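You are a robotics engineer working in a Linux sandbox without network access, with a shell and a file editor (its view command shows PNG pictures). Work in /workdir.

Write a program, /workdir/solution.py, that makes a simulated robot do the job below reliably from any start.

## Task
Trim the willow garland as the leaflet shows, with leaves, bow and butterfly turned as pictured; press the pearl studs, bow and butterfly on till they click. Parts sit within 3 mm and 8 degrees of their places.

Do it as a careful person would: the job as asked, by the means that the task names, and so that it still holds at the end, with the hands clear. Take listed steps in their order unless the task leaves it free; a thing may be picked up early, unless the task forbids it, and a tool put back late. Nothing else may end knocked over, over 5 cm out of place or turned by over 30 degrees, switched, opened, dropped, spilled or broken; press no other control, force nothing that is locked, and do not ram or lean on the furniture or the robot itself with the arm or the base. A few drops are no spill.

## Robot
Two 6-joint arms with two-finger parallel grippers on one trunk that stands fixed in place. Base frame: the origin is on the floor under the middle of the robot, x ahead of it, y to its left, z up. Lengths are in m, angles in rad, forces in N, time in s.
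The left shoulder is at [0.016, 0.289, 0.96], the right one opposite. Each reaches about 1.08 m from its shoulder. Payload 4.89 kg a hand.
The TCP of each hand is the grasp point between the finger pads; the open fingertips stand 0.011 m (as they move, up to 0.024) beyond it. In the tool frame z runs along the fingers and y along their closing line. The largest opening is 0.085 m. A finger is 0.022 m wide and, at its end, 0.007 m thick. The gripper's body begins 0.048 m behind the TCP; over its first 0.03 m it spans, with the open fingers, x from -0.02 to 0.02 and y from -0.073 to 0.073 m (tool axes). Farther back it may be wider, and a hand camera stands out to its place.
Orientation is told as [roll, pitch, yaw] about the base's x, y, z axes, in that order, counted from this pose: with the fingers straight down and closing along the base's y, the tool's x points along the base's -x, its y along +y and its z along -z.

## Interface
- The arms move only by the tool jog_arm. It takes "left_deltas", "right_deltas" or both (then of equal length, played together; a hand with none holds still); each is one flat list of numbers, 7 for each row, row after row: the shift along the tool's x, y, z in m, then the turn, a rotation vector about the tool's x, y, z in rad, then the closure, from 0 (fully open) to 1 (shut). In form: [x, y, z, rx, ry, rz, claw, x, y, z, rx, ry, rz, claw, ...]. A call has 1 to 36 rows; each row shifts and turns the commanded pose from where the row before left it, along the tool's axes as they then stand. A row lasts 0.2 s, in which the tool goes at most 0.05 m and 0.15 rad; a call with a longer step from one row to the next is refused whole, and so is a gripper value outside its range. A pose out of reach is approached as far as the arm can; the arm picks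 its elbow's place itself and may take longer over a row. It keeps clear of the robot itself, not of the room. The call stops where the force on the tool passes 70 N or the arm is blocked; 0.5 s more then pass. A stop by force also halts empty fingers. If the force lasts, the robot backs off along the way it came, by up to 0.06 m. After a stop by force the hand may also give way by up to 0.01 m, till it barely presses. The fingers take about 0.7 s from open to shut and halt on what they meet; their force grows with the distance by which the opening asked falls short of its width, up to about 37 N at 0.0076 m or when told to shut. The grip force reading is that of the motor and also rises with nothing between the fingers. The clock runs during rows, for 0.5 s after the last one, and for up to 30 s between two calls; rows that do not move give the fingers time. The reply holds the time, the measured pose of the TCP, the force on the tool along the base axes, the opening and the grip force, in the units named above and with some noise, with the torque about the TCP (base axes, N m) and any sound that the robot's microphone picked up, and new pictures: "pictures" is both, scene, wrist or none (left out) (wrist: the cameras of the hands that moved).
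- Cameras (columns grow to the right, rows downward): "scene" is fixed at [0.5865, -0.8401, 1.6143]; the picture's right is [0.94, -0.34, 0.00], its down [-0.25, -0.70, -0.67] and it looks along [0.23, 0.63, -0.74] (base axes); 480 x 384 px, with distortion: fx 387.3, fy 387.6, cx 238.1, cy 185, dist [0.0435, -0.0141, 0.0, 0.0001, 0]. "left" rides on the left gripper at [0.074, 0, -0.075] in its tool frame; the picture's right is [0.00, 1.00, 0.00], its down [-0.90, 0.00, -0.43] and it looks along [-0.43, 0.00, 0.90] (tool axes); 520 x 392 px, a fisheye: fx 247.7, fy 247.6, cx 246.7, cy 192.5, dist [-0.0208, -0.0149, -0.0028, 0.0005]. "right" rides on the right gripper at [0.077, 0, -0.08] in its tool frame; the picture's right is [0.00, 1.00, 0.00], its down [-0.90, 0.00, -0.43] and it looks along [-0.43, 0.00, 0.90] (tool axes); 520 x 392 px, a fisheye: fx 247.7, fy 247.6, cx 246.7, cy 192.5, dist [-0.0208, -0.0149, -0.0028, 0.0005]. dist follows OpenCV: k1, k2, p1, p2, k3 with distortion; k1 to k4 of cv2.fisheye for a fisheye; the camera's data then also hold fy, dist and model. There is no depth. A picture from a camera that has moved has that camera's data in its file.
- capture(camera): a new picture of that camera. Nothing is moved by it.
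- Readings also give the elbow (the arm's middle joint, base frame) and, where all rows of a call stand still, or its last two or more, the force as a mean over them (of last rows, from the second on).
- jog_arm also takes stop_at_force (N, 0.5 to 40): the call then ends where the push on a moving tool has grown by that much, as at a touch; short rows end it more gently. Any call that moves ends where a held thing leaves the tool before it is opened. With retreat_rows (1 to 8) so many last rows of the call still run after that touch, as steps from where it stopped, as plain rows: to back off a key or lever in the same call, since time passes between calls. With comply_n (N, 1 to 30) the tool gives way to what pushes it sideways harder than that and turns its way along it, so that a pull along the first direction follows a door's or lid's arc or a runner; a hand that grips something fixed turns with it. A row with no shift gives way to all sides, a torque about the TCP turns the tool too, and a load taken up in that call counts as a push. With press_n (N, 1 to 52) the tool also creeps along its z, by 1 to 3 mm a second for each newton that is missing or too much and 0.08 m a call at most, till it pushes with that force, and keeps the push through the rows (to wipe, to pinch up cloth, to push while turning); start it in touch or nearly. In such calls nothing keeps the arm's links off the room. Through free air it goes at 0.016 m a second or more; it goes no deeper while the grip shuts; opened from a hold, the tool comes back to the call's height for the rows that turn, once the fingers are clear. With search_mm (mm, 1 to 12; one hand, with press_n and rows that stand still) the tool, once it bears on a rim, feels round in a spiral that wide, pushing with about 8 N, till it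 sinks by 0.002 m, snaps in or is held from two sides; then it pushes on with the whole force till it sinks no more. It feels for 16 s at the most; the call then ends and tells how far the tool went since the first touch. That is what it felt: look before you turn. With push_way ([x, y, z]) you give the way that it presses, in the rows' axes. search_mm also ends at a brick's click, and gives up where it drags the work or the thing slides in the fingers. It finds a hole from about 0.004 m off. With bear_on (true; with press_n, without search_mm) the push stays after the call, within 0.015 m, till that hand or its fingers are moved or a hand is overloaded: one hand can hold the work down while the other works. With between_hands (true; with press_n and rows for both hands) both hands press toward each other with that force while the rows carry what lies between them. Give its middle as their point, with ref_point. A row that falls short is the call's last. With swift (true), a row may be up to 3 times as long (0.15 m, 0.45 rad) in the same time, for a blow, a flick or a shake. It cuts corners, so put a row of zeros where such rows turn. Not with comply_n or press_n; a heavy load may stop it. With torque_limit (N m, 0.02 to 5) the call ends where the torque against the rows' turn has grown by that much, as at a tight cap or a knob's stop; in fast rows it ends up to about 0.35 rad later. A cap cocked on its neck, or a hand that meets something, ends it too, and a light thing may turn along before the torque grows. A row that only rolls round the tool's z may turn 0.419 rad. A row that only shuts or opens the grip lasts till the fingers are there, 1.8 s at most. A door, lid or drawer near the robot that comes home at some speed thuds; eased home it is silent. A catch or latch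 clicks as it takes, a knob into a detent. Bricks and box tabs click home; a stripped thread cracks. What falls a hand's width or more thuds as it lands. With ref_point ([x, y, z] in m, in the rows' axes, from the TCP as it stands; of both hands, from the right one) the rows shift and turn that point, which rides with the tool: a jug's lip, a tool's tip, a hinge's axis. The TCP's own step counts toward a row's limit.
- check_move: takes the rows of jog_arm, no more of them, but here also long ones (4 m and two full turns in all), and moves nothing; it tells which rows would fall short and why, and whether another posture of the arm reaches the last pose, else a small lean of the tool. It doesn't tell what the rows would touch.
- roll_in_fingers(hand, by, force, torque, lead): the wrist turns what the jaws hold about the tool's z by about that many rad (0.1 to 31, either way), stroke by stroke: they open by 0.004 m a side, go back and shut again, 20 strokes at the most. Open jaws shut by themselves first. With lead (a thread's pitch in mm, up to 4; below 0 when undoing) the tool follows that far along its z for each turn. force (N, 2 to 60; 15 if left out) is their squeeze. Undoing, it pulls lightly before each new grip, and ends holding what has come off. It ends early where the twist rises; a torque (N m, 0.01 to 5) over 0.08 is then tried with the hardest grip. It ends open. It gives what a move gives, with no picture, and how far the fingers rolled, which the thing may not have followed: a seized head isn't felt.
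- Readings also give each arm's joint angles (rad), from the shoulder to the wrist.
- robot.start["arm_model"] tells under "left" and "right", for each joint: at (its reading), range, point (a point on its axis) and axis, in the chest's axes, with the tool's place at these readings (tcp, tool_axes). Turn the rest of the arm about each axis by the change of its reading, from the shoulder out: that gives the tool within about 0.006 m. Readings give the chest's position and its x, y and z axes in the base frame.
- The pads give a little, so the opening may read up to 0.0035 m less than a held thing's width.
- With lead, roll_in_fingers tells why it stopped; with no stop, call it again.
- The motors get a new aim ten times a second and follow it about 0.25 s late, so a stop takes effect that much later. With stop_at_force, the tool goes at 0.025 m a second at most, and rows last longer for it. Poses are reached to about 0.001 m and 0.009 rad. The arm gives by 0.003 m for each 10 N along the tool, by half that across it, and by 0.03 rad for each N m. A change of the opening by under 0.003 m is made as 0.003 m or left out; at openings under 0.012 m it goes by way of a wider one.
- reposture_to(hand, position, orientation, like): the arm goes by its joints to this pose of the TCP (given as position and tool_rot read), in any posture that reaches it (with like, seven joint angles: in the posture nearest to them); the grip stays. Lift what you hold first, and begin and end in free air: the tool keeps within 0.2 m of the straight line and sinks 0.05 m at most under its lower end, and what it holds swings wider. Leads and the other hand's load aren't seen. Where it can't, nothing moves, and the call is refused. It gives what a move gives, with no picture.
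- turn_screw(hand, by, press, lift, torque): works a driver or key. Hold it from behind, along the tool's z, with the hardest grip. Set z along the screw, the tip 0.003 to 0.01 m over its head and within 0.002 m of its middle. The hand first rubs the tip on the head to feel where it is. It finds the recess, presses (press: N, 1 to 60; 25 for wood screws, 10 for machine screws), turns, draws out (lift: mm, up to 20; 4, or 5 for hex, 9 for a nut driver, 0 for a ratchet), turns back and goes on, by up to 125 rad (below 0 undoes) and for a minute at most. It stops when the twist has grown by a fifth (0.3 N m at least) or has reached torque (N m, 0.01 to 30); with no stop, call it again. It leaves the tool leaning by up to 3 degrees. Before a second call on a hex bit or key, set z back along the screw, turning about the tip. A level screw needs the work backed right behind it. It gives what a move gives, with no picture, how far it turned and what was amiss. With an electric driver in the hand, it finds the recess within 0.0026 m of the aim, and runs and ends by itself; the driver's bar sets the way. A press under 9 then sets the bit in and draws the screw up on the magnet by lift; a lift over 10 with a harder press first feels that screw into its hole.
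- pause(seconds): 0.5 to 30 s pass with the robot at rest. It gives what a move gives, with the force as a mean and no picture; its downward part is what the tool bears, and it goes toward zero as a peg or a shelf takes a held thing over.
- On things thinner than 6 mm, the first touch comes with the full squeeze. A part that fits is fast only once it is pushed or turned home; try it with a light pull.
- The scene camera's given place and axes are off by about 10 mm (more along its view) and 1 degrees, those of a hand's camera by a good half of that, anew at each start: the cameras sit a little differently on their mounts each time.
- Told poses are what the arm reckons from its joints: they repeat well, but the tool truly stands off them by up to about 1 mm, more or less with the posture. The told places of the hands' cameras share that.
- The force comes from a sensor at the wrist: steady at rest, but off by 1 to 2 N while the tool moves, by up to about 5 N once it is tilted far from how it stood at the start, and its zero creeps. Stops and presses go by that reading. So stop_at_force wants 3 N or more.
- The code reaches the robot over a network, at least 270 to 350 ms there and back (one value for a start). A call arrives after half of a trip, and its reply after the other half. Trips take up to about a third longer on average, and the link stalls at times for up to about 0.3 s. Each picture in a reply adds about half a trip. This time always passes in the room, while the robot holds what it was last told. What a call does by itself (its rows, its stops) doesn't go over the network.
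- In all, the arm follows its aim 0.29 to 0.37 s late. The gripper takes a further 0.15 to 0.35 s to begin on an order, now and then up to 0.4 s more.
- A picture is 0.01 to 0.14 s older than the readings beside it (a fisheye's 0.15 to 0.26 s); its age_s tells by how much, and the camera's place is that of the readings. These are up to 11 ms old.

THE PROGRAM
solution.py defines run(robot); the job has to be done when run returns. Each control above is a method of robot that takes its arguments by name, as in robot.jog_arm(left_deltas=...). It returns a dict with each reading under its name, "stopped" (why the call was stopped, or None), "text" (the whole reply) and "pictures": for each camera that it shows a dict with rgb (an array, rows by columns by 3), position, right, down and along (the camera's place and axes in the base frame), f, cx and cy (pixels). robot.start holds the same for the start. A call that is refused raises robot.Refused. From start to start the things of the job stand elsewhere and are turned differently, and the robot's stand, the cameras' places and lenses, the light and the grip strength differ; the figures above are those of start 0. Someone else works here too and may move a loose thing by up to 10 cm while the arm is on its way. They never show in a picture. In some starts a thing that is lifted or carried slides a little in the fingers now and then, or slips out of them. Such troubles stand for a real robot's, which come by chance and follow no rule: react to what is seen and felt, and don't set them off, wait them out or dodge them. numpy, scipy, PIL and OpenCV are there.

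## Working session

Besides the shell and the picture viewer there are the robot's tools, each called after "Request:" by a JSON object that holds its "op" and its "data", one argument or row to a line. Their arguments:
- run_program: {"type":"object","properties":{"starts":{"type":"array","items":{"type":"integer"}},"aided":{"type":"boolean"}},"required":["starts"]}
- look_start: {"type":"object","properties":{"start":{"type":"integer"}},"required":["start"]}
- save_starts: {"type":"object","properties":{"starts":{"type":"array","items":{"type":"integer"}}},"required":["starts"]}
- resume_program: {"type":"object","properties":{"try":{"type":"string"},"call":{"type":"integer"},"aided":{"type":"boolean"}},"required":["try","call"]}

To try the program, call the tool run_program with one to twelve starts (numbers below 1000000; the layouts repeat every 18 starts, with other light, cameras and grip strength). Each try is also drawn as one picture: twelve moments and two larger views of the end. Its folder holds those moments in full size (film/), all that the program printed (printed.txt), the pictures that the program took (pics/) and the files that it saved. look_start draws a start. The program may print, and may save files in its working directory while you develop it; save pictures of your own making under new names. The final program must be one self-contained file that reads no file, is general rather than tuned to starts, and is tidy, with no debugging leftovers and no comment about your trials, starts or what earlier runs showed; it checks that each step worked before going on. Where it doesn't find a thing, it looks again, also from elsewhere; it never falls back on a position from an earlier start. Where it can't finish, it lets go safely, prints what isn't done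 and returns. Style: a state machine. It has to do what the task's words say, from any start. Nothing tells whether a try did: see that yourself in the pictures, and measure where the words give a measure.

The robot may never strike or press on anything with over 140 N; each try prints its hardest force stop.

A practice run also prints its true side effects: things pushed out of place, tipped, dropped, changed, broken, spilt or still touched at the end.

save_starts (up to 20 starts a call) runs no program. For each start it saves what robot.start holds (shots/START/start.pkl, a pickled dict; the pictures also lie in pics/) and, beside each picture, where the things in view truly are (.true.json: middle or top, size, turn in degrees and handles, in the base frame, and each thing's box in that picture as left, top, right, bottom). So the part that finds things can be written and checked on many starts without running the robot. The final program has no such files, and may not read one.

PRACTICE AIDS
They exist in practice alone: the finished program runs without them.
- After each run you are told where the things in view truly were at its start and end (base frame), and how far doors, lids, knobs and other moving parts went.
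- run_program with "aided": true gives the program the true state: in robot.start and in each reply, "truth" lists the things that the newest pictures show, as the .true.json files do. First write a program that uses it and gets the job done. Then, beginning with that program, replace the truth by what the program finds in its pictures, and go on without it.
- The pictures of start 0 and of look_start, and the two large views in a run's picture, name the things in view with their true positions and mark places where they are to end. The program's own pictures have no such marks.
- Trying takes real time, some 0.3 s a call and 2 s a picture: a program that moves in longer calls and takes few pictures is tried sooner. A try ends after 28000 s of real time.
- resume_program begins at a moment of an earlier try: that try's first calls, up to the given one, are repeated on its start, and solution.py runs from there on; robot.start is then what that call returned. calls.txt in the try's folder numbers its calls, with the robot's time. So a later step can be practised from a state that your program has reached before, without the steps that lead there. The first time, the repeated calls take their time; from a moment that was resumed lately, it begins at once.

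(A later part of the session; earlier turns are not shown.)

```bash
cd /workdir; cat src/c_things.py src/d_arm.py
```

```text
# ---------------------------------------------------------------- the kit (sizes in mm)

def flower_model(tint, edge, petal, wall, heart):
    return Model(Layer(Outline(disc(17), *rosette(6, 9, 17)), 0, 6.4, "petal", "edge"),
                 Layer(Outline(disc(11.7), *rosette(6, 6.3, 11.7, 30)), 6.4, 10, "heart", "wall"),
                 Layer(3.2, 10, 10, "hole"), tint=tint, shades=dict(edge=1, petal=1, wall=1),
                 ground=MAT, edge=edge, petal=petal, wall=wall, heart=heart, hole=np.multiply(edge, 0.5))


def lying_pearl_model():
    """A pearl stud on its side, with its dome towards x."""
    def cut(depth, tip):
        profile = [(-10, 7.45), (1.3, 7.45), (3.4, 6.95), (5.5, 5.2), (7.2, 2.6)]
        half = [(x, math.sqrt(radius ** 2 - depth ** 2)) for x, radius in profile if radius > depth]
        return Outline(polygon(mirrored(half + [(tip, 0)])))

    return Model(Layer(cut(5.5, 5.2), 0.5, 4, "wall"), Layer(cut(1.5, 7.7), 4, 10.9, "dome", "wall"),
                 Layer(cut(5, 5.6), 10.9, 13.7, "dome"), Layer(cut(6.9, 3.5), 13.7, 14.9, "dome"),
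                 tint=white_knobs, shades=dict(dome=1), ground=MAT, wall=(150, 145, 140), dome=(225, 220, 212))


def stub_model(radius, rim, top):
    return Model(Layer(12, -6.5, 0, "disc", "rim"), Layer(radius, 0, 8.3, "tip", "shaft"),
                 ground=WILLOW, rim=rim, disc=top, shaft=(136, 101, 62), tip=(205, 171, 126))


MAT, WILLOW = (140, 142, 147), (106, 90, 78)
ORANGE, TEAL = hue_tint(21, 14, 0.52), hue_tint(182, 30, 0.3)
PEG = Model(Layer(12, -6.5, 0, "disc", "rim"), Layer(3, 0, 21.3, "tip", "shaft"),
            Layer(2.2, 21.3, 29, "tip", "shaft"),
            ground=WILLOW, rim=(111, 81, 50), disc=(192, 155, 110), shaft=(136, 101, 62), tip=(205, 171, 126))
ORANGE_SEAT = stub_model(3.9, (173, 84, 34), (229, 123, 58))
TEAL_SEAT = stub_model(5.0, (29, 97, 90), (50, 139, 138))

BLADE = polygon(mirrored([(0, 0), (5, 5.5), (10, 10.3), (14.5, 12.75), (19.5, 13.8), (25, 12.8), (31, 9.8),
                          (37, 5.2), (43, 0)]))
LEAF_MODEL = Model(Layer(Outline(lambda x, y: BLADE(abs(x), y)), 0, 4.6, "blade", "edge"),
                   Layer(10, 0, 10.8, "hub", "wall"), Layer(3.3, 10.8, 10.8, "hole"),
                   tint=hue_tint(115, 36, 0.22), shades=dict(edge=1, blade=1, wall=1, hub=1),
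                   ground=MAT, edge=(40, 63, 34), blade=(92, 150, 81), wall=(48, 81, 40), hub=(98, 160, 88),
                   hole=(15, 37, 11))
FRILL_MODEL = Model(Layer(Outline(disc(32.5), *rosette(18, 5.5, 32.5)), 0, 3.7, "lace", "edge"),
                    Layer(Outline(*rosette(18, 1.92, 32.95), *rosette(18, 2.09, 26.96, 10),
                                  *rosette(18, 1.54, 20.46)), 3.7, 3.7, "eye"),
                    Layer(10, 3.7, 10.6, "hub", "wall"), Layer(3.2, 10.6, 10.6, "eye"),
                    tint=eyelets, shades=dict(lace=0, eye=1, hub=0),
                    ground=MAT, edge=(98, 96, 96), lace=(215, 210, 207), eye=(55, 52, 49), wall=(141, 138, 136),
                    hub=(220, 213, 209))
PEARL_MODEL = Model(Layer(7.45, 0, 11.3, "dome", "wall"), Layer(6.95, 11.3, 14.2, "dome", "brow"),
                    Layer(4.64, 14.2, 16.5, "dome"), Layer(2.2, 16.5, 17.9, "dome"),
                    tint=white_knobs, shades=dict(dome=1),
                    ground=MAT, wall=(135, 130, 125), brow=(175, 170, 165), dome=(225, 220, 212))
BUTTERFLY_MODEL = Model(
    Layer(Outline(*wings((13.08, 19.97, 9.07), (-1.08, 6, 0), (3.89, 6, 0)),
                  *wings((-13.95, 14.91, 6.61), (-0.99, 6, 0), (-4.27, 5, 0))), 0.6, 7.6, "wing", "edge"),
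    Layer(Outline(*wings((14.11, 20.93, 4.15)), *wings((-13.94, 14.91, 3.12))), 7.9, 7.9, "spot"),
    Layer(7.9, 0, 18.2, "body", "wall"), Layer(5.2, 18.2, 21, "body"),
    tint=hue_tint(20, 16, 0.42), shades=dict(wing=1, spot=0, body=0),
    ground=MAT, edge=(91, 45, 23), wing=(212, 121, 69), spot=(241, 233, 229), wall=(45, 32, 28), body=(74, 64, 60))
BOW_MODEL = Model(
    Layer(Outline(*[polygon(mirrored([(5, 3.3), (33.6, 5.58), (28.67, 0)]), way) for way in (28.4, -28.4)]),
          0, 4.45, "tail", "edge"),
    Layer(Outline(*wings((2.82, 8, 0), (-1.69, 8, 0), (4.21, 27.63, 5.99), (-7.18, 27.48, 7.25))),
          0, 10.4, "loop", "edge"),
    Layer(9.9, 0, 17, "knot", "wall"), Layer(7, 17, 20.1, "knot"),
    tint=TEAL, shades=dict(edge=1, tail=1, loop=1, wall=1, knot=1),
    ground=MAT, edge=(16, 54, 55), tail=(42, 103, 108), loop=(41, 131, 138), wall=(20, 70, 71), knot=(40, 125, 131))


@dataclass(eq=False)
class Hold:
    """A way for the pads to take a part (mm and degrees)."""
    width: float               # between the pads
    height: float              # of the fingertips over the part's base
    yaws: tuple = range(0, 360, 10)
    contact: float = 0.0       # how far beside the part's axis the pads have to bear
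    steepest: float = 90.0     # the most that the hand may be tilted
    firm: bool = True          # whether it is good for putting the part on or righting it, or only for moving it


@dataclass(eq=False)
class Kind:
    """A kind of part; it looks the same after each turn by its period (degrees; 0 if it is round)."""
    name: str
    model: Model
    period: int
    holds: tuple
    like_enough: float = 0.72  # the likeness from which on a picture counts as showing it
    snaps: bool = False
    pointed: bool = False      # the leaflet prescribes how it is turned
    upright: object = None     # for a part that has fallen over: its kind when it stands
    topple: int = 0            # and the turn (degrees) after which it drops back on its base

    @property
    def shows_in_shade(self):
        return self.model.tint is not white_knobs


def flower(colour, tint, *colours):
    holds = (Hold(47.2, 1.2, range(0, 360, 60), 8.5, 10), Hold(52, 1.2, range(30, 360, 60), firm=False))
    return Kind(colour + " flower", flower_model(tint, *colours), 60, holds)


def upside_down(kind, hold):
    return Kind("overturned " + kind.name, kind.model.upside_down(), kind.period, (hold,), upright=kind, topple=108)


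LEAF = Kind("leaf pair", LEAF_MODEL, 180, (Hold(21, 1.2, range(0, 360, 180), 4), Hold(19, 5.6, firm=False)),
            pointed=True)
FRILL = Kind("lace frill", FRILL_MODEL, 20, (Hold(19, 4.7),), like_enough=0.6)
PURPLE = flower("purple", hue_tint(264, 36, 0.14), (62, 46, 88), (115, 88, 165), (90, 72, 120), (172, 148, 212))
YELLOW = flower("yellow", hue_tint(49, 14, 0.34), (100, 76, 26), (220, 178, 54), (135, 105, 28), (250, 232, 132))
PINK = flower("pink", hue_tint(336, 30, 0.12), (108, 55, 72), (212, 115, 150), (158, 92, 116), (240, 182, 206))
PEARL = Kind("pearl stud", PEARL_MODEL, 0, (Hold(15, 3),), snaps=True)
BUTTERFLY = Kind("butterfly", BUTTERFLY_MODEL, 360, (Hold(16, 9),), like_enough=0.6, snaps=True, pointed=True)
BOW = Kind("bow", BOW_MODEL, 360, (Hold(20, 11.5),), snaps=True, pointed=True)
KINDS = (LEAF, FRILL, PURPLE, YELLOW, PINK, BUTTERFLY, BOW, PEARL)
FALLEN = (Kind("lying pearl stud", lying_pearl_model(), 360,
               (Hold(15, 1, (180,), 5), Hold(16.5, 1.5, range(0, 360, 15), firm=False)),
               upright=PEARL, topple=72),
          upside_down(LEAF, Hold(21, 1.2, (0, 180), 4)), upside_down(FRILL, Hold(76, 1.2, range(10, 360, 20))),
          *(upside_down(kind, Hold(52, 1.2, range(30, 360, 60))) for kind in (PURPLE, YELLOW, PINK)))
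SHUT_TIPS = Hold(0, 0)

# The leaflet's steps, as parts by seat. Seats count anticlockwise from the orange one, and
# each part ends with its x axis pointing out from the ring's middle.
STEPS = ({1: LEAF, 3: LEAF, 5: LEAF, 7: LEAF},
         {2: FRILL, 6: FRILL},
         {1: PURPLE, 2: YELLOW, 3: PINK, 5: PINK, 6: YELLOW, 7: PURPLE},
         {seat: PEARL for seat in (1, 2, 3, 5, 6, 7)},
         {0: BUTTERFLY, 4: BOW})


# ---------------------------------------------------------------- the arms

FULLY_OPEN = 0.085
WRIST_TO_TCP, WRIST_AHEAD, WRIST_ASIDE = 0.242, 0.1, 0.134
LONGEST_STRETCH, WIDEST_ROLL = 0.81, 2.88
PARKING = np.array([0.44, 0.46])       # of the left hand; the right one's is opposite
STEEP = 0.55                           # the hand's lean from which on it is only taken up over the goal


class Halted(Exception):
    """A move through free air was stopped, or fell short."""


def finger_reach(opening):
    """How far the fingertips stand beyond the TCP."""
    return MM * float(np.interp(opening / MM, [0, 20, 40, 60, 85], [23.8, 24, 22.6, 18.7, 10.9]))


def hand_blocks(opening):
    """The pads, their backs, the linkages and the body, each as eight corners in the tool frame."""
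    gap, tip = opening / 2 / MM, finger_reach(opening) / MM
    wide = 45 + gap / 1.5
    ends = (((11, gap, gap + 7, tip), (11, gap, gap + 7, tip - 37.5)),
            ((7.5, gap + 7, gap + 14, tip - 6), (7.5, gap + 7, gap + 14, tip - 37.5)),
            ((13.5, gap, min(gap + 40, wide), tip - 37), (20, 5, wide, -48)),
            ((20, 0, wide, -48), (35, 0, wide, -78)))
    return [MM * np.array([[x, side * y, z] for half, inner, outer, z in block
                           for x in (-half, half) for y in (inner, outer)])
            for block in ends for side in (1, -1)]


CAMERA_BLOCK = MM * np.array([[x, y, z] for z in (-60, -110) for x in (35, 100) for y in (-25, 25)])
WRIST_BLOCK = MM * np.array([[x, y, z] for z, half in ((-90, 38), (-280, 62)) for x in (-half, half) for y in (-half, half)])


@functools.cache
def hand_points(opening):
    """Points spread through the hand, its camera and the wrist, in the tool frame."""
    z, x, y = (np.linspace([1, 0], [0, 1], count) for count in (4, 5, 6))
    weights = np.einsum("ai,bj,ck->abcijk", z, x, y).reshape(-1, 8)
    return np.concatenate([weights @ block for block in (*hand_blocks(opening), CAMERA_BLOCK, WRIST_BLOCK)])


def attitude(yaw, tilt=0.0):
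    """Tool axes: at yaw 0 the camera is on the robot's side; tilt swings the fingertips away from it."""
    return turn(UP * yaw) @ turn([0.0, -tilt, 0.0]) @ FINGERS_DOWN


def slant(pose):
    """How far the fingers lean from straight down."""
    return math.acos(min(1.0, -pose.R[2, 2]))


def unslanted(pose):
    """The pose, or the fingers straight down in its place if it is steep."""
    return Pose(pose.p, attitude(math.atan2(-pose.R[0, 1], pose.R[1, 1]))) if slant(pose) > STEEP else pose


class Arm:
    """One arm with its hand camera; aim is the pose that it was last told to take."""

    def __init__(self, robot, name):
        self.robot, self.name = robot, name
        self.side = 1 if name == "left" else -1
        self.base = np.add(robot.start["chest position"], robot.start["arm_model"][name]["point"][0])
        self.offset = np.zeros(3)
        self.clicked = False
        self.note(robot.start)
        self.aim = self.tool
        self.asked = FULLY_OPEN
        picture = robot.start["pictures"][name]
        self.lens = Lens(picture)
        self.view = View(picture, self.lens)
        self.bracket = self.tool.inverse() @ self.view.told
        self.mount, self.gains = Pose.flat([0, 0, 0]), None

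    def note(self, reply):
        angles = reply[self.name + "_tool_rot"]
        self.tool = Pose(reply[self.name + "_position"] + self.offset,
                         Rotation.from_euler("xyz", angles).as_matrix() @ FINGERS_DOWN)
        self.opening = reply[self.name + "_gripper_width"]
        self.clicked |= bool(re.search(r"heard:.*(snap|click)", reply.get("text", "")))
        self.reply = reply

    def posture(self, pose):
        """At a pose: the heading of the arm's plane, the wrist's roll against it, and the forearm's end in it."""
        wrist = pose.p - WRIST_TO_TCP * pose.R[:, 2] - self.base
        bearing = math.atan2(wrist[1], wrist[0]) + self.side * math.asin(min(1.0, WRIST_ASIDE / length(wrist[:2])))
        across = heading(bearing + math.pi / 2)
        ahead = unit(np.cross(pose.R[:, 2], across))
        roll = math.atan2(-ahead @ pose.R[:, 1], -ahead @ pose.R[:, 0])
        joint = wrist - WRIST_AHEAD * ahead
        return bearing, roll, joint - across * (across @ joint)

    def strain(self, pose):
        """How awkward a pose is; infinite if it is out of reach, near the parked arm or has the forearm low."""
        bearing, roll, joint = self.posture(pose)
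        stretch, sideways = length(joint), abs(pose.R[:, 2] @ heading(bearing + math.pi / 2))
        room = min(length((pose.p - back * pose.R[:, 2])[:2] - PARKING * [1, -self.side]) for back in (0, WRIST_TO_TCP))
        if (abs(roll) > WIDEST_ROLL or stretch > LONGEST_STRETCH or sideways > 0.85
                or room < 0.3 or -self.side * bearing > 0.75 or (self.base + joint - pose.p)[2] < 0.1):
            return math.inf
        return 2.3 * slant(pose) + 0.1 * roll ** 2 + 10 * max(0.0, stretch - 0.79)

    def reaches(self, pose):
        return self.strain(pose) < math.inf

    def within_reach(self, pose):
        """The pose, drawn towards the arm's base as far as needed."""
        inward = unit((self.base - pose.p) * [1, 1, 0])
        for _ in range(60):
            if length(self.posture(pose)[2]) < LONGEST_STRETCH:
                break
            pose = pose.shifted(5 * MM * inward)
        return pose

    def route(self, goal, height):
        """Poses that lead up to a safe height, across and down to the goal, within the wrist's range."""
        first, last = (pose.at_height(max(pose.p[2], height)) for pose in (self.aim, goal))
        start, end = unslanted(first), unslanted(last)
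        swing = sum(self.posture(end)[:2]) - sum(self.posture(start)[:2])
        rest = Pose(start.p, turn(UP * swing) @ start.R).twist_to(end)
        count = max(1, math.ceil(max(length(rest[:3]) / 0.045, (abs(swing) + length(rest[3:])) / 0.135)))
        across = [Pose(start.p, turn(UP * swing * share) @ start.R).moved(rest * share)
                  for share in np.arange(count + 1) / count]
        if length(first.twist_to(last) * [1, 1, 1, 0.1, 0.1, 0.1]) < 0.02:
            across = []
        return [self.within_reach(pose) for pose in (first, *across, last)] + [goal]

    def rows(self, goals, step):
        rows, here = [], self.aim
        for goal in goals:
            twist = here.twist_to(goal)
            count = math.ceil(max(length(twist[:3]) / step, length(twist[3:]) / 0.14) - 1e-6)
            for _ in range(count):
                there = here.moved(twist / count)
                change = here.inverse() @ there
                rows.append([*change.p, *turn_vector(change.R)])
                here = there
        return rows

    def play(self, rows, **options):
        """Runs rows and tells whether nothing stopped them; only a pressing or feeling hand may be stopped."""
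        claw = 1.0 - self.asked / FULLY_OPEN
        flat = [float(number) for row in rows for number in (*row, claw)]
        self.note(self.robot.jog_arm(**{self.name + "_deltas": flat}, **options))
        for row in rows:
            self.aim = self.aim @ Pose(np.array(row[:3]), turn(row[3:]))
        stopped, short = self.reply["stopped"], length(self.aim.p - self.tool.p)
        pressing, feeling = "press_n" in options, "stop_at_force" in options or "torque_limit" in options
        if stopped or pressing or short > 3 * MM:
            self.aim = self.tool
        if not pressing and (not feeling if stopped else short > 15 * MM):
            raise Halted(stopped or "the pose is out of reach")
        return not stopped

    def move(self, *goals, step=0.047, still=0, **options):
        """Goes through the goals, then stands still for some rows; tells whether nothing stopped it."""
        rows = self.rows(goals, step)
        rows += [[0.0] * 6] * (still if rows else max(still, 1))
        while len(rows) > 36:
            self.play(rows[:30])
            rows = rows[30:]
        return self.play(rows, **options)

    def settle(self, goal):
        """Comes down to the goal from just above it, making up for what the arm stood off its aim."""
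        self.aim = Pose(self.tool.p, self.aim.R)
        return self.move(goal, step=3 * MM, still=1)

    def feel(self, goal, step=2.5 * MM, force=4.0):
        """Goes straight to the goal, or till it touches something; tells whether the way was free."""
        start = self.aim
        if self.move(goal, step=max(step, length(goal.p - start.p) / 30), stop_at_force=force):
            return True
        way = unit(goal.p - start.p)
        self.aim = Pose(start.p + way * (way @ (self.tool.p - start.p)), goal.R)
        return False

    def press(self, force, **options):
        """Pushes straight down."""
        self.move(still=5, press_n=force, push_way=(-self.aim.R[2]).tolist(), **options)

    def grip(self, opening):
        self.asked = min(max(opening, 0.0), FULLY_OPEN)
        self.move(still=2)

    def look(self, *goals):
        """Goes through the goals and returns the hand camera's view from the last."""
        self.move(*goals, still=3, pictures="wrist")
        picture = self.reply["pictures"].get(self.name) or self.robot.capture(camera=self.name)["pictures"][self.name]
        if self.gains is None:
            self.gains = white_balance(picture["rgb"])
        self.view = View(picture, self.lens, self.mount, self.gains)
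        tool = self.view.told @ self.bracket.inverse()
        self.offset = self.offset + tool.p - self.tool.p
        self.aim = self.tool = tool
        self.view.hide([tool.place(block) for block in hand_blocks(self.opening)], 2)
        return self.view

    def outlook(self, pose, bodies):
        """What the camera would have before it at a pose, with some bodies (tool frame) in the hand."""
        view = copy.copy(self.view)
        view.camera, view.hidden = pose @ self.bracket @ self.mount, ~self.lens.usable
        view.hide([pose.place(body) for body in (*hand_blocks(self.opening), *bodies)], 4)
        return view

    def camera_at(self, point, yaw=0.0, tilt=0.0):
        R = attitude(yaw, tilt)
        return self.within_reach(Pose(point - R @ self.bracket.p, R))

    def aimed_at(self, point, yaw, tilt, distance, aside=0.0):
        """The pose from which the camera sees a point at a distance, aside (rad) from its axis."""
        sight = attitude(yaw, tilt) @ self.bracket.R @ [0.0, math.sin(aside), math.cos(aside)]
        return self.camera_at(point - distance * sight, yaw, tilt)
```

```bash
cd /workdir; cat src/e_see.py
```

```text
# ---------------------------------------------------------------- the ring

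RING_RADIUS, WILLOW_RADIUS, SEAT_HEIGHT = 0.1048, 0.018, 0.034


def seat_on(ring, seat):
    """A seat's frame: on top of its disc, with x pointing out from the ring's middle."""
    angle = seat * math.pi / 4
    return ring @ Pose.flat(RING_RADIUS * heading(angle), angle)


@functools.cache
def seat_model(seat, stack):
    """What shows best of a seat with these parts on it, in the seat's frame."""
    if not stack:
        return {0: ORANGE_SEAT, 4: TEAL_SEAT}.get(seat, PEG)
    layers, colours, base = [], {"ground": WILLOW}, 0.0
    for kind in stack:
        if kind is not PEARL:
            layers, colours = [], {"ground": WILLOW}
        for layer in kind.model.layers:
            names = [face and kind.name + face for face in (layer.top, layer.side)]
            layers.append(Layer(layer.outline, base + layer.low, base + layer.high, *names))
        colours.update({kind.name + face: kind.model.colours[face] for face in kind.model.faces[1:]})
        base += kind.model.height / MM
    if not stack[-1].snaps:
        layers += [dataclasses.replace(layer, low=max(layer.low, base)) for layer in PEG.layers[1:]]
        colours.update({face: PEG.colours[face] for face in ("shaft", "tip")})
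    return Model(*layers, **colours)


def blob_middles(evidence):
    mask = cv2.morphologyEx((evidence > 0.5).astype(np.uint8), cv2.MORPH_OPEN, np.ones((3, 3), np.uint8))
    _, _, stats, middles = cv2.connectedComponentsWithStats(mask)
    return middles[1:][stats[1:, cv2.CC_STAT_AREA] > 25]


class Garland:
    """The ring and the parts that are on it."""

    def __init__(self):
        self.pose = None
        self.stacks = [()] * 8

    @property
    def table(self):
        return self.pose.p[2] - SEAT_HEIGHT

    def distance(self, points):
        """How far points are from the willow, seen from above."""
        return np.abs(np.linalg.norm((points - self.pose.p)[..., :2], axis=-1) - RING_RADIUS) - WILLOW_RADIUS

    def things(self, stacks, but=None):
        """The poses and models of the seats and of some stacks of parts on them."""
        for seat, stack in enumerate(stacks):
            pose = seat_on(self.pose, seat)
            if seat != but:
                yield pose, seat_model(seat, ())
                for kind in stack:
                    yield pose, kind.model
                    pose = pose.shifted(UP * kind.model.height)

    def place_on(self, seat, level=None):
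        """Where a part belongs that goes on this seat next, or at a level of its stack."""
        return seat_on(self.pose, seat).shifted(UP * sum(kind.model.height for kind in self.stacks[seat][:level]))

    def bears(self, pose, seat):
        """Whether a part in that pose is on a seat's peg."""
        offset = pose.p - self.place_on(seat).p
        return length(offset[:2]) < 4 * MM and offset[2] > -5 * MM and pose.lean < 0.35

    def in_sight(self, view, ring):
        """The seats that a view has clear before it."""
        seats = []
        for seat, stack in enumerate(self.stacks):
            pose = seat_on(ring, seat)
            core = pose.place([[x, y, z] for x in (-0.009, 0.009) for y in (-0.009, 0.009)
                               for z in (0.0, seat_model(seat, stack).height)])
            if view.shows(core, 4).all() and unit(view.camera.p - pose.p)[2] > 0.5:
                seats.append(seat)
        return seats

    def sightings(self, view, ring, reach, exact=True):
        """The pixels of the seats that show in a view near where they should, by seat."""
        found = {}
        for seat in self.in_sight(view, ring):
            stack = self.stacks[seat]
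            model, pose = seat_model(seat, stack), seat_on(ring, seat)
            likeness, pose = seek(view, model, pose, reach)
            if likeness < 0.33:
                continue
            if exact:
                twists = across_sight(view, pose.p) + ([AXES[5]] if stack else [])
                pose, _ = fit([view], model, pose, twists, blurs=(1.0, 0.0))
            found[seat] = view.project(pose.p)
        return found

    def discover(self, view):
        """The ring's pose from a view of its orange and teal seats, or None."""
        best, most = None, 4
        for orange, teal in itertools.product(*[blob_middles(view.tinted(tint) * ~view.hidden)
                                                for tint in (ORANGE, TEAL)]):
            ends = view.meet([orange, teal], view.camera.p[2] - 1.0) - view.camera.p
            drop = 2 * RING_RADIUS / max(length(ends[0] - ends[1]), 1e-6)
            ring = Pose.flat(view.camera.p + drop * ends.mean(axis=0), math.atan2(*(ends[0] - ends[1])[1::-1]))
            expected, slack = (self.pose.p[2], 0.035) if self.pose else (view.camera.p[2] - 0.3, 0.17)
            if abs(ring.p[2] - expected) > slack:
                continue
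            found = self.sightings(view, ring, 12, exact=False)
            ring, agreed = self.matched(view, ring, found, 2.5, axes=(0, 1, 2, 5))
            if len(agreed) > most:
                best, most = ring, len(agreed)
        return best

    @staticmethod
    def matched(view, ring, found, tolerance, favourite=None, axes=(0, 1, 5)):
        """The ring shifted and turned to fit the sightings, and the seats that agree with it."""
        if len(found) < 2:
            return ring, []
        seats = list(found)
        weights = np.array([[2.0 if seat == favourite else 1.0] for seat in seats])

        def moved(x):
            return ring.moved(x @ np.eye(6)[list(axes)])

        def misses(x):
            return view.project([seat_on(moved(x), seat).p for seat in seats]) - [found[seat] for seat in seats]

        x = np.zeros(len(axes))
        for scale in (3.0, 0.7):
            x = least_squares(lambda x: (weights * misses(x)).ravel(), x, loss="cauchy", f_scale=scale,
                              x_scale=MM).x
        return moved(x), [seat for seat, miss in zip(seats, misses(x)) if length(miss) < tolerance]

    def follow(self, view, favourite=None, without=None):
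        """Measures the ring anew near where it was; tells whether the view showed it."""
        for reach in (12, 32):
            found = self.sightings(view, self.pose, reach)
            found.pop(without, None)
            ring, agreed = self.matched(view, self.pose, found, 1.6, favourite)
            fewest = 2 if length(ring.p - self.pose.p) < 4 * MM else 3
            if len(agreed) >= max(fewest, 0.6 * len(found)):
                self.pose = ring
                return True
        return False


def adjusted(views, sightings, mount, ring):
    """The camera's mount and the ring's pose that best explain the seats' pixels, and the misses left."""
    pixels = np.array([pixel for found in sightings for pixel in found.values()])

    def unpack(x):
        return Pose(x[:3], turn(x[3:6])), ring.moved(np.array([*x[6:9], 0, 0, x[9]]))

    def misses(x):
        new_mount, new_ring = unpack(x)
        seats = np.array([seat_on(new_ring, seat).p for seat in range(8)])
        return np.concatenate([view.lens.project((view.told @ new_mount).local(seats[list(found)]))
                               for view, found in zip(views, sightings)]) - pixels

    x = np.r_[mount.p, turn_vector(mount.R), np.zeros(4)]
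    for scale in (4.0, 0.5):
        x = least_squares(lambda x: np.r_[misses(x).ravel(), 10 * x[:6]], x, loss="cauchy", f_scale=scale,
                          x_scale=MM).x
    return *unpack(x), np.linalg.norm(misses(x), axis=1)


def calibrated(garland, views):
    """A hand camera's true mount and the ring's pose from views all round it; None if they disagree."""
    mount, ring, sightings = Pose.flat([0, 0, 0]), garland.pose, []
    for view in views:
        view.camera = view.told
        start = garland.discover(view)
        sightings.append(garland.sightings(view, start, 5, exact=False) if start else {})
    for reach in (20, 8, 4, None):
        if sum(map(len, sightings)) < 5:
            return None
        mount, ring, misses = adjusted(views, sightings, mount, ring)
        for view in views:
            view.camera = view.told @ mount
        if reach:
            sightings = [garland.sightings(view, ring, reach, exact=reach < 5) for view in views]
    enough = sum(len(found) >= 3 for found in sightings) >= 4
    return (mount, ring) if enough and np.percentile(misses, 80) < 1.0 else None


# ---------------------------------------------------------------- loose parts

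@dataclass(eq=False)
class Part:
    kind: Kind
    pose: Pose
    likeness: float = 1.0
    shifted: bool = False      # the robot has put it where it is
    views: list = None         # for a stray, which does not stand upright on the table: the views of it

    @property
    def sort(self):
        """Its kind when it stands upright."""
        return self.kind.upright or self.kind

    def matches(self, other, slack=6 * MM):
        return self.kind is other.kind and length(self.pose.p - other.pose.p) < slack


class Plan:
    """A view redrawn from straight above, as if everything lay at one height."""
    STEP = 1.5 * MM

    def __init__(self, view, height):
        reach = 1.3 * (view.camera.p[2] - height)
        axis = np.arange(-reach, reach, self.STEP)
        x, y = np.meshgrid(view.camera.p[0] + axis, view.camera.p[1] + axis)
        self.points = np.dstack([x, y, np.full(x.shape, height)])
        self.pixels = view.project(self.points).astype(np.float32)
        self.shown = view.shows(self.points, 3) & (np.hypot(*np.meshgrid(axis, axis)) < reach)

    def redraw(self, image):
        return cv2.remap(image, self.pixels, None, cv2.INTER_LINEAR, borderMode=cv2.BORDER_REPLICATE)

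    def spots(self, evidence, radius):
        """The places where a patch of about that radius stands out."""
        evidence, size = self.redraw(evidence), round(2.2 * radius / self.STEP) | 1
        evidence = cv2.blur(evidence, (3, 3))
        evidence = cv2.morphologyEx(evidence, cv2.MORPH_TOPHAT, np.ones((size, size), np.uint8)) * self.shown
        evidence = cv2.blur(cv2.blur(np.minimum(evidence, 1), (size // 2 | 1,) * 2), (size // 2 | 1,) * 2)
        peaks = (evidence == cv2.dilate(evidence, np.ones((size, size), np.uint8))) & (evidence > 0.14)
        return self.points[peaks & self.shown]


def measured(views, kind, pose, axes=(0, 1, 5)):
    """The part with its pose fitted along some axes; its likeness is that of the poorest view."""
    axes = [axis for axis in axes if kind.period or axis != 5]
    pose, patches = fit(views, kind.model, pose, AXES[axes], blurs=(1.2, 0.0))
    return Part(kind, pose, min(patch.likeness(pose) for patch in patches))


def yaws_of(kind):
    return np.radians(np.linspace(0, kind.period, max(kind.period // 10, 5) if kind.period else 1, endpoint=False))


def pixel_reach(view, point, slack):
    return math.ceil(slack * view.lens.focal[0] / length(point - view.camera.p))


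def recognised(view, kind, near, slack, least=None):
    """The upright part that a view shows within slack of a pose, with the yaw nearest to the pose's; or None."""
    likeness, pose = max((seek(view, kind.model, Pose.flat(near.p, near.yaw + yaw), pixel_reach(view, near.p, slack))
                          for yaw in yaws_of(kind)), key=lambda found: found[0])
    if likeness < 0.45:
        return None
    part = measured([view], kind, pose)
    if kind.period:
        part.pose = Pose.flat(part.pose.p, near.yaw + wrap(part.pose.yaw - near.yaw, math.radians(kind.period)))
    clear = view.shows(part.pose.place(kind.model.hull * [0.6, 0.6, 1])).mean() > 0.85
    return part if clear and part.likeness > (least or kind.like_enough) else None


def in_hand(view, kind, tool, expected):
    """A held part, which may have slid along the pads or turned between them."""
    closing = tool.R[:, 1]
    along = unit(np.cross(closing, UP))
    twists = [np.r_[SHIFT * way, 0, 0, 0] for way in (along, closing, UP)] + [np.r_[0, 0, 0, TURN * closing], AXES[5]]
    if kind is PEARL:
        pose, _ = fit([view], kind.model, expected, twists[:1], blurs=(1.5, 0.0))
        return Part(kind, pose)
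    best = None
    for pitch in (0.0, 0.15, -0.15):
        start = expected.moved(np.r_[0, 0, 0, pitch * closing])
        pose, patches = fit([view], kind.model, seek(view, kind.model, start, 14)[1], twists,
                            slack=(50, 5, 20, 50, 50), blurs=(2.5, 1.2, 0.0))
        part = Part(kind, pose, patches[0].likeness(pose))
        if best is None or part.likeness > best.likeness:
            best = part
        if best.likeness > 0.9 or length(expected.twist_to(best.pose) * [1, 1, 0, 0.03, 0.03, 0]) < 1.2 * MM:
            break
    slid = np.abs(expected.twist_to(best.pose)[:5] / [2.2 * MM, 2.2 * MM, 2.2 * MM, 0.03, 0.03]).max() > 1
    return best if slid else measured([view], kind, Pose.flat(expected.p, best.pose.yaw))


def parts_in(view, kinds, garland):
    """The parts of some kinds that seem to stand on the table in a view."""
    plan, parts = Plan(view, garland.table + 6 * MM), []
    for kind in kinds:
        for x, y, _ in plan.spots(view.tinted(kind.model.tint), kind.model.radius):
            point = np.array([x, y, garland.table])
            if garland.distance(point) < -5 * MM:
                continue
            part = recognised(view, kind, Pose.flat(point), 0.6 * kind.model.radius + 6 * MM)
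            if part and garland.distance(part.pose.p) > 0 and not any(map(part.matches, parts)):
                parts.append(part)
    return parts


def confirmed(sightings):
    """The parts on which two views agree, best first; sightings has a list of parts for each view."""
    parts = []
    for part in sorted(itertools.chain(*sightings), key=lambda part: -part.likeness):
        twins = sorted(twin.likeness for twin in itertools.chain(*sightings) if part.matches(twin))
        if len(twins) > 1 and not any(part.matches(other, 12 * MM) for other in parts):
            parts.append(Part(part.kind, part.pose, twins[-2]))
    return sorted(parts, key=lambda part: -part.likeness)


# ---------------------------------------------------------------- strays

def hints(views, kind, garland, known):
    """Where the views agree that something other than the known things (pose, model) has a kind's tint."""
    model, heights = kind.model, garland.table + np.arange(6, 76, 4) * MM
    rays = []
    for view in views:
        masked = copy.copy(view)
        masked.hide([pose.place(layer.corners) for pose, thing in known if thing is model for layer in thing.layers], 1)
        for spot in Plan(view, heights[0]).spots(view.tinted(model.tint) * ~masked.hidden, model.radius):
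            rays.append((view, np.array([view.meet(view.project(spot), height) for height in heights])))
    crossings = []
    for (one, first), (other, second) in itertools.combinations(rays, 2):
        gaps = np.linalg.norm(first - second, axis=1)
        point = (first + second)[gaps.argmin()] / 2
        propped = point[2] < garland.table + 0.025 or garland.distance(point) < 0.035
        if one is not other and propped and gaps.min() < 2 * MM + 0.15 * model.radius:
            crossings.append(point)
    points = []
    for point in sorted(crossings, key=lambda point: -promise(views, kind, point)):
        if all(length((point - other)[:2]) > model.radius for other in points):
            points.append(point)
    return points


def promise(views, kind, point):
    """How well the tint round a point fills a disc of the part's size, and no more, over the best views."""
    rim = kind.model.radius * np.array([heading(k * math.pi / 12) for k in range(24)])
    fills = [0.0, 0.0]
    for view in views:
        points = point + np.multiply.outer([0.15, 0.35, 0.55, 0.75, 1.5], rim)
        if view.shows(points[:4]).all():
            u, v = np.moveaxis(view.project(points).astype(np.float32), -1, 0)
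            tint = cv2.remap(view.tinted(kind.model.tint), u, v, cv2.INTER_LINEAR).clip(0, 1)
            fills.append(tint[:4].mean() - 0.5 * tint[4].mean())
    return sum(sorted(fills)[-3:])


def crossing(views, points, weights):
    """The point nearest to the lines from the views' cameras through some points."""
    normal, target = 1e-3 * np.eye(3), 1e-3 * np.mean(points, axis=0)
    for view, point, weight in zip(views, points, weights):
        sight = unit(point - view.camera.p)
        across = weight * (np.eye(3) - np.outer(sight, sight))
        normal, target = normal + across, target + across @ point
    return np.linalg.solve(normal, target)


def lies(views, kind, middle, leans, slack):
    """Poses that a part may have near a point, each with its likeness over the views; best first."""
    rated = []
    for lean, yaw in itertools.product(leans, yaws_of(kind)):
        R = turn(lean) @ turn(UP * yaw)
        pose = Pose(middle - R[:, 2] * kind.model.height / 2, R)
        found = [seek(view, kind.model, pose, pixel_reach(view, middle, slack)) for view in views]
        scores = np.clip([likeness for likeness, _ in found], 0, 1)
        rated.append((scores.mean(), Pose(crossing(views, [pose.p for _, pose in found], scores ** 4), R)))
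    return sorted(rated, key=lambda entry: -entry[0])


def best_fit(views, kind, starts, axes):
    """The part that fits the views best, from some start poses; its likeness is the mean over the views."""
    twists, parts = AXES[[axis for axis in axes if kind.period or axis != 5]], []
    for start in starts:
        pose, patches = fit(views, kind.model, start, twists, blurs=(2.0, 1.0, 0.0))
        parts.append(Part(kind, pose, np.mean([patch.likeness(pose) for patch in patches])))
    return max(parts, key=lambda part: part.likeness)


def lying_at(views, kind, point, table):
    """A part of a kind near a point, flat on the table or else propped up anyhow; or None."""
    level = lies(views, kind, point, [np.zeros(3)], 0.6 * kind.model.radius + 3 * MM)
    if level[0][0] < 0.35:
        return None
    part = best_fit(views, kind, [pose.at_height(table) for _, pose in level[:2]], (0, 1, 5))
    if part.likeness < 0.93:
        leans = [lean * heading(k * math.pi / 3) for lean in (0.3, 0.65) for k in range(6)]
        leaning = lies(views, kind, level[0][1].p + UP * kind.model.height / 2, leans, 4 * MM)
        propped = best_fit(views, kind, [pose for _, pose in level[:1] + leaning[:2]], range(6))
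        if propped.likeness > part.likeness + 0.04 and (propped.pose.lean > 0.06 or propped.pose.p[2] > table + 2 * MM):
            part, propped.views = propped, views
    if kind.upright:
        part.views = views
    return part


def stray_at(views, kind, point, table):
    """The part of a kind, upright or fallen, that best explains what the views show at a point; or None."""
    views = sorted((view for view in views if view.shows(point, 12)), key=lambda view: length(view.camera.p - point))[:4]
    ways = (kind, *(fallen for fallen in FALLEN if fallen.upright is kind)) if len(views) > 1 else ()

    def merit(part):
        inner = [Patch(view, part.kind.model, part.pose, 0.0).inner_likeness(part.pose) for view in views]
        return part.likeness + (0.5 * np.mean(inner) if kind.shows_in_shade else 0.0)

    best = max(filter(None, (lying_at(views, way, point, table) for way in ways)), key=merit, default=None)
    return best if best and best.likeness > kind.like_enough - 0.05 else None


def sought(views, kind, garland, parts, count):
    """Up to count parts of a kind, however they lie, that are neither on the ring nor among the known parts."""
    known = [*garland.things(garland.stacks), *((part.pose, part.kind.model) for part in parts)]
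    places, found = [pose.p for pose, model in known if model is kind.model], []
    for point in hints(views, kind, garland, known)[:count + 4]:
        part = stray_at(views, kind, point, garland.table)
        if part and all(length(part.pose.p - place) > 9 * MM for place in places):
            found.append(part)
            places.append(part.pose.p)
        if sum(part.likeness > kind.like_enough + 0.12 for part in found) >= count:
            break
    return found
```

```bash
cd /workdir; cat src/f_plan.py
```

```text
# ---------------------------------------------------------------- planning

TRAVEL_HEIGHT = 0.118          # of the TCP over the table
TALLEST = 0.085                # more than anything of the kit stands over the table
SPARE_OPENING = 12 * MM
AWKWARD = 1.5                  # the cost of a task at which its part is first moved to a better spot
FITTING_TILTS = (0, 8, -8, 14, -14, 20, -20)
MOVING_TILTS = (0, 8, -8, 14, -14, 20, -20, 28, -28, -36, -44)
RIGHTING_TILTS = (14, 20, 28)


@functools.lru_cache(5000)
def grasp(hold, yaw, tilt):
    """The tool's pose in the frame of a part that it holds; yaw and tilt are in degrees."""
    yaw, tilt = math.radians(yaw), math.radians(tilt)
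    R, way = attitude(yaw, tilt), math.copysign(MM, tilt)
    overlap = min(11 * math.cos(tilt), hold.contact + 2 / max(math.tan(abs(tilt)), 1e-3))
    lowest_corner = UP * hold.height * MM - way * overlap * heading(yaw)
    return Pose(lowest_corner - way * 11 * R[:, 0] - finger_reach(hold.width * MM) * R[:, 2], R)


def clearance(things, clouds):
    """For each cloud of points, how far it can come straight down past some things (pose, model)."""
    least, low, high = np.full(len(clouds), np.inf), clouds.min(axis=(0, 1)), clouds.max(axis=(0, 1))
    for pose, model in things:
        if length((np.clip(pose.p, low, high) - pose.p)[:2]) < model.radius + 0.01:
            x, y, z = np.moveaxis(pose.local(clouds) / MM, -1, 0).astype(np.float32)
            for layer in model.layers:
                least = np.minimum(least, MM * np.maximum(layer.gap(x, y), z - layer.high).min(axis=1))
    return least


def stacks_after(step):
    return [tuple(parts[seat] for parts in STEPS[:step + 1] if seat in parts) for seat in range(8)]


def step_of(kind):
    return next(step for step, parts in enumerate(STEPS) if kind in parts.values())


def toppled(kind, spot, spin, yaw):
    """The pose of a fallen part that a hand at some yaw to it has tipped over on to its edge at a spot."""
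    R = turn(UP * math.radians(spin)) @ turn(math.radians(kind.topple) * heading(math.radians(yaw + 90)))
    return Pose(spot - UP * min((layer.corners @ R[2]).min() for layer in kind.model.layers), R)


@dataclass
class Task:
    """One arm takes one part to a seat, or else to a place on the table."""
    cost: float
    arm: Arm
    part: Part
    hold: Hold
    yaw: int                   # of the hand against the part
    tilt: int
    spin: int = 0              # of the part against its seat
    seat: int = None
    place: Pose = None

    @property
    def grasp(self):
        return grasp(self.hold, self.yaw, self.tilt)


def cheapest(tasks):
    return min(filter(None, tasks), key=lambda task: task.cost, default=None)


class Planner:
    """Chooses how to take parts and where to put them down in between."""

    def __init__(self, arms, garland, parts):
        self.arms, self.garland, self.parts = arms, garland, parts
        self.table_points, self.table_views = [], []
        self.misses = []       # poses of the hand at which a grasp has failed

    def strains(self, arm, place, hold, tilt, things, yaws=None, willow=True):
        """How awkward the hand is at each yaw at which it can hold a part in that place."""
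        table, poses, costs = self.garland.table, {}, {}
        for yaw in yaws or hold.yaws:
            pose = place @ grasp(hold, yaw, tilt)
            cost = arm.strain(pose.at_height(table + TRAVEL_HEIGHT))
            if cost < math.inf:
                missed = sum(length(pose.twist_to(miss) / [1, 1, 1, 50, 50, 50]) < 0.01 for miss in self.misses)
                poses[yaw], costs[yaw] = pose, cost + 0.7 * missed
        if not costs:
            return {}
        hand = hand_points(hold.width * MM + SPARE_OPENING)
        clouds = np.array([pose.place(hand) for pose in poses.values()], np.float32)
        clouds = clouds[:, clouds[..., 2].min(axis=0) < table + TALLEST]
        if not clouds.size:
            return costs
        gaps = np.where(clouds[..., 2].min(axis=1) > table - MM, clearance(things, clouds), 0.0)
        if willow:
            over = clouds[..., 2] - self.garland.pose.p[2]
            gaps = np.minimum(gaps, np.maximum(self.garland.distance(clouds), over).min(axis=1))
        return {yaw: cost + 100 * max(0.0, 10 * MM - gap) for (yaw, cost), gap in zip(costs.items(), gaps) if gap > MM}

    def around(self, part, stacks):
        others = [(other.pose, other.kind.model) for other in self.parts if other is not part]
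        return others + list(self.garland.things(stacks))

    def lies_open(self, pose, kind, stacks):
        """Whether nothing on the ring overhangs a part that lies there."""
        return clearance(self.garland.things(stacks), pose.place(kind.model.footprint)[None])[0] > 2 * MM

    def fitting(self, arm, part, seat, stacks, pose=None):
        """The best way for an arm to put a part, from its own or another pose, straight on a seat."""
        if part.views and not pose:
            return None
        pose, kind = pose or part.pose, part.kind
        if not self.lies_open(pose, kind, stacks):
            return None
        hold, best = kind.holds[0], None
        below = stacks_after(step_of(kind) - 1)[seat]
        place = seat_on(self.garland.pose, seat).shifted(UP * sum(under.model.height for under in below))
        for tilt in FITTING_TILTS:
            if abs(tilt) > hold.steepest or best and best.cost < 0.08 * abs(tilt):
                break
            picks = self.strains(arm, pose, hold, tilt, self.around(part, stacks))
            puts = picks and self.strains(arm, place, hold, tilt, self.garland.things(stacks, seat), willow=False)
            best = cheapest([best] + [Task(picks[a] + puts[b], arm, part, hold, a, tilt, b - a, seat)
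                                      for a in picks for b in puts if (b - a) % (kind.period or 1) == 0])
        return best

    def adjusting(self, part, seat):
        """The best way to take hold of a part that is on its peg already, and to turn it as it should be."""
        kind, place = part.kind, self.garland.place_on(seat)
        hold, period = kind.holds[0], kind.period or 360
        spin = period * round(math.degrees(part.pose.yaw - place.yaw) / period)
        tasks = []
        for arm, tilt in itertools.product(self.arms, FITTING_TILTS):
            picks, puts = (self.strains(arm, pose, hold, tilt, self.garland.things(self.garland.stacks, seat), willow=False)
                           for pose in (part.pose, place @ Pose.flat([0, 0, 0], math.radians(spin))))
            tasks += [Task(picks[yaw] + puts[yaw], arm, part, hold, yaw, tilt, spin, seat) for yaw in picks if yaw in puts]
        return cheapest(tasks)

    def liftable(self, part, pose, holds, tilts):
        """The ways to take a part up from a pose, best first."""
        things = self.around(part, self.garland.stacks)
        return sorted((Task(cost + (not hold.firm), arm, part, hold, yaw, tilt)
                       for arm in self.arms for hold in holds for tilt in tilts if abs(tilt) <= hold.steepest
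                       for yaw, cost in self.strains(arm, pose, hold, tilt, things).items()),
                      key=lambda task: task.cost)

    def overturnable(self, part, pose):
        """The ways to take a fallen part from a pose so that the hand can then turn it over, best first."""
        tilts = [tilt for tilt in RIGHTING_TILTS if part.kind.topple - tilt <= 80]
        return self.liftable(part, pose, part.kind.holds[:1], tilts)

    def righting(self, part):
        """A way to take a fallen part up and turn it over on a free spot."""
        things = self.around(part, self.garland.stacks)
        spots = list(itertools.islice(self.free_spots(part, 0.02), 10))
        for pick, lift in itertools.product(self.overturnable(part, part.pose)[:4], (0.0, 0.012, 0.024)):
            tasks = []
            for spot, spin in itertools.product(spots, range(0, 360, 15)):
                place = toppled(part.kind, spot + UP * lift, spin, pick.yaw)
                for cost in self.strains(pick.arm, place, pick.hold, pick.tilt, things, [pick.yaw]).values():
                    tasks.append(dataclasses.replace(pick, cost=cost, place=place))
            if tasks:
                return cheapest(tasks)
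        return None

    def gets_trapped(self, part):
        """Whether the parts that go on the ring before it will keep the hand from a part."""
        if self.garland.distance(part.pose.p) > 0.1:
            return False
        stacks = stacks_after(step_of(part.kind))
        things, hold = self.around(part, stacks), part.kind.holds[0]
        costs = [cost for arm in self.arms for tilt in FITTING_TILTS if abs(tilt) <= hold.steepest
                 for cost in self.strains(arm, part.pose, hold, tilt, things).values()]
        return not self.lies_open(part.pose, part.kind, stacks) or min(costs, default=AWKWARD) >= AWKWARD

    def is_bare(self, spot, radius):
        """Whether two of the views of the table showed nothing but even ground round a spot."""
        points = spot + np.array([share * radius * heading(k * math.pi / 12)
                                  for share in (0.2, 0.4, 0.6, 0.8, 1.0) for k in range(24)])
        spreads = []
        for view in self.table_views:
            if view.shows(points).all():
                u, v = np.round(view.project(points)).astype(int).T
                spreads.append(np.ptp(np.log(view.rgb[v, u] + 40), axis=0).max())
        return len(spreads) > 1 and sorted(spreads)[1] < 0.3

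    def free_spots(self, part, spare=0.0):
        """Bare places on the table between the things seen on it, best first."""
        ring, radius = self.garland.pose, part.kind.model.radius + spare
        hull = cv2.convexHull(np.array([point[:2] for point in self.table_points], np.float32))
        spots = []
        for x, y in itertools.product(np.arange(-10, 11) * 0.02, np.arange(-20, 21) * 0.02):
            spot = ring.place([x, y, -SEAT_HEIGHT])
            room = min([length(spot - other.pose.p) - other.kind.model.radius
                        for other in self.parts if other is not part] + [self.garland.distance(spot) - 0.025]) - radius
            if room > 0.012 and cv2.pointPolygonTest(hull, spot[:2].tolist(), True) > 0.5 * radius:
                stretch = min(length((spot - arm.base)[:2]) for arm in self.arms)
                spots.append((length(spot - part.pose.p) + 2 * max(0.0, stretch - 0.84) - 5 * min(room, 0.05), spot))
        spots.sort(key=lambda entry: entry[0])
        return (spot for _, spot in spots if self.is_bare(spot, radius + 8 * MM))

    def moving(self, part, seat=None):
        """A way to bring a part to a spot from where it can be righted, or go on its seat when its turn comes."""
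        def onward(pose):
            if part.kind.upright:
                return cheapest(self.overturnable(part, pose))
            return cheapest(self.fitting(arm, part, seat, stacks_after(step_of(part.kind)), pose) for arm in self.arms)

        things = self.around(part, self.garland.stacks)
        picks = self.liftable(part, part.pose, part.kind.holds, MOVING_TILTS)[:3]
        for spot, pick in itertools.product(itertools.islice(self.free_spots(part), 15), picks):
            puts = self.strains(pick.arm, Pose.flat(spot), pick.hold, pick.tilt, things, range(0, 360, 20))
            tasks = []
            for yaw in sorted(puts, key=puts.get)[:8 if part.kind.upright else 4]:
                place = Pose.flat(spot, math.radians(yaw - pick.yaw))
                then = onward(place)
                if then:
                    tasks.append(dataclasses.replace(pick, cost=0.3 * puts[yaw] + then.cost, place=place))
            if tasks:
                return cheapest(tasks)
        return None

    def pairs(self, wanted):
        """The seats of a step, each with the part that suits it, taken from right to left."""
        for kind in dict.fromkeys(wanted.values()):
            seats = [seat for seat in wanted if wanted[seat] is kind]
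            parts = [part for part in self.parts if part.kind is kind]
            costs = [[length(part.pose.p - seat_on(self.garland.pose, seat).p) ** 2 for part in parts] for seat in seats]
            for row, column in zip(*linear_sum_assignment(costs)):
                yield seats[row], parts[column]

    def next_task(self, step, wanted, busy):
        """What to do next for a step that still wants some seats filled; the busy arm is favoured."""
        for part, seat in itertools.product(self.parts, wanted):
            if part.kind is wanted[seat] and self.garland.bears(part.pose, seat):
                return self.adjusting(part, seat)
        for part in self.parts:
            task = part.kind.upright and (self.righting(part) or self.moving(part))
            if task:
                return task
        waiting = [pair for later in STEPS[step + 1:] for pair in self.pairs(later)]
        for seat, part in waiting:
            task = not part.shifted and self.gets_trapped(part) and self.moving(part, seat)
            if task:
                return task
        pairs = sorted(self.pairs(wanted), key=lambda pair: -busy.side * pair[1].pose.p[1])
        for seat, part in pairs:
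            task = cheapest(self.fitting(arm, part, seat, self.garland.stacks) for arm in self.arms)
            if task is None or task.cost > AWKWARD and not part.shifted:
                task = self.moving(part, seat) or task
            if task:
                return task
        for seat, neighbour in waiting:
            in_the_way = any(length(neighbour.pose.p - part.pose.p) < 0.1 for _, part in pairs)
            task = in_the_way and not neighbour.shifted and self.moving(neighbour, seat)
            if task:
                return task
        return None
```

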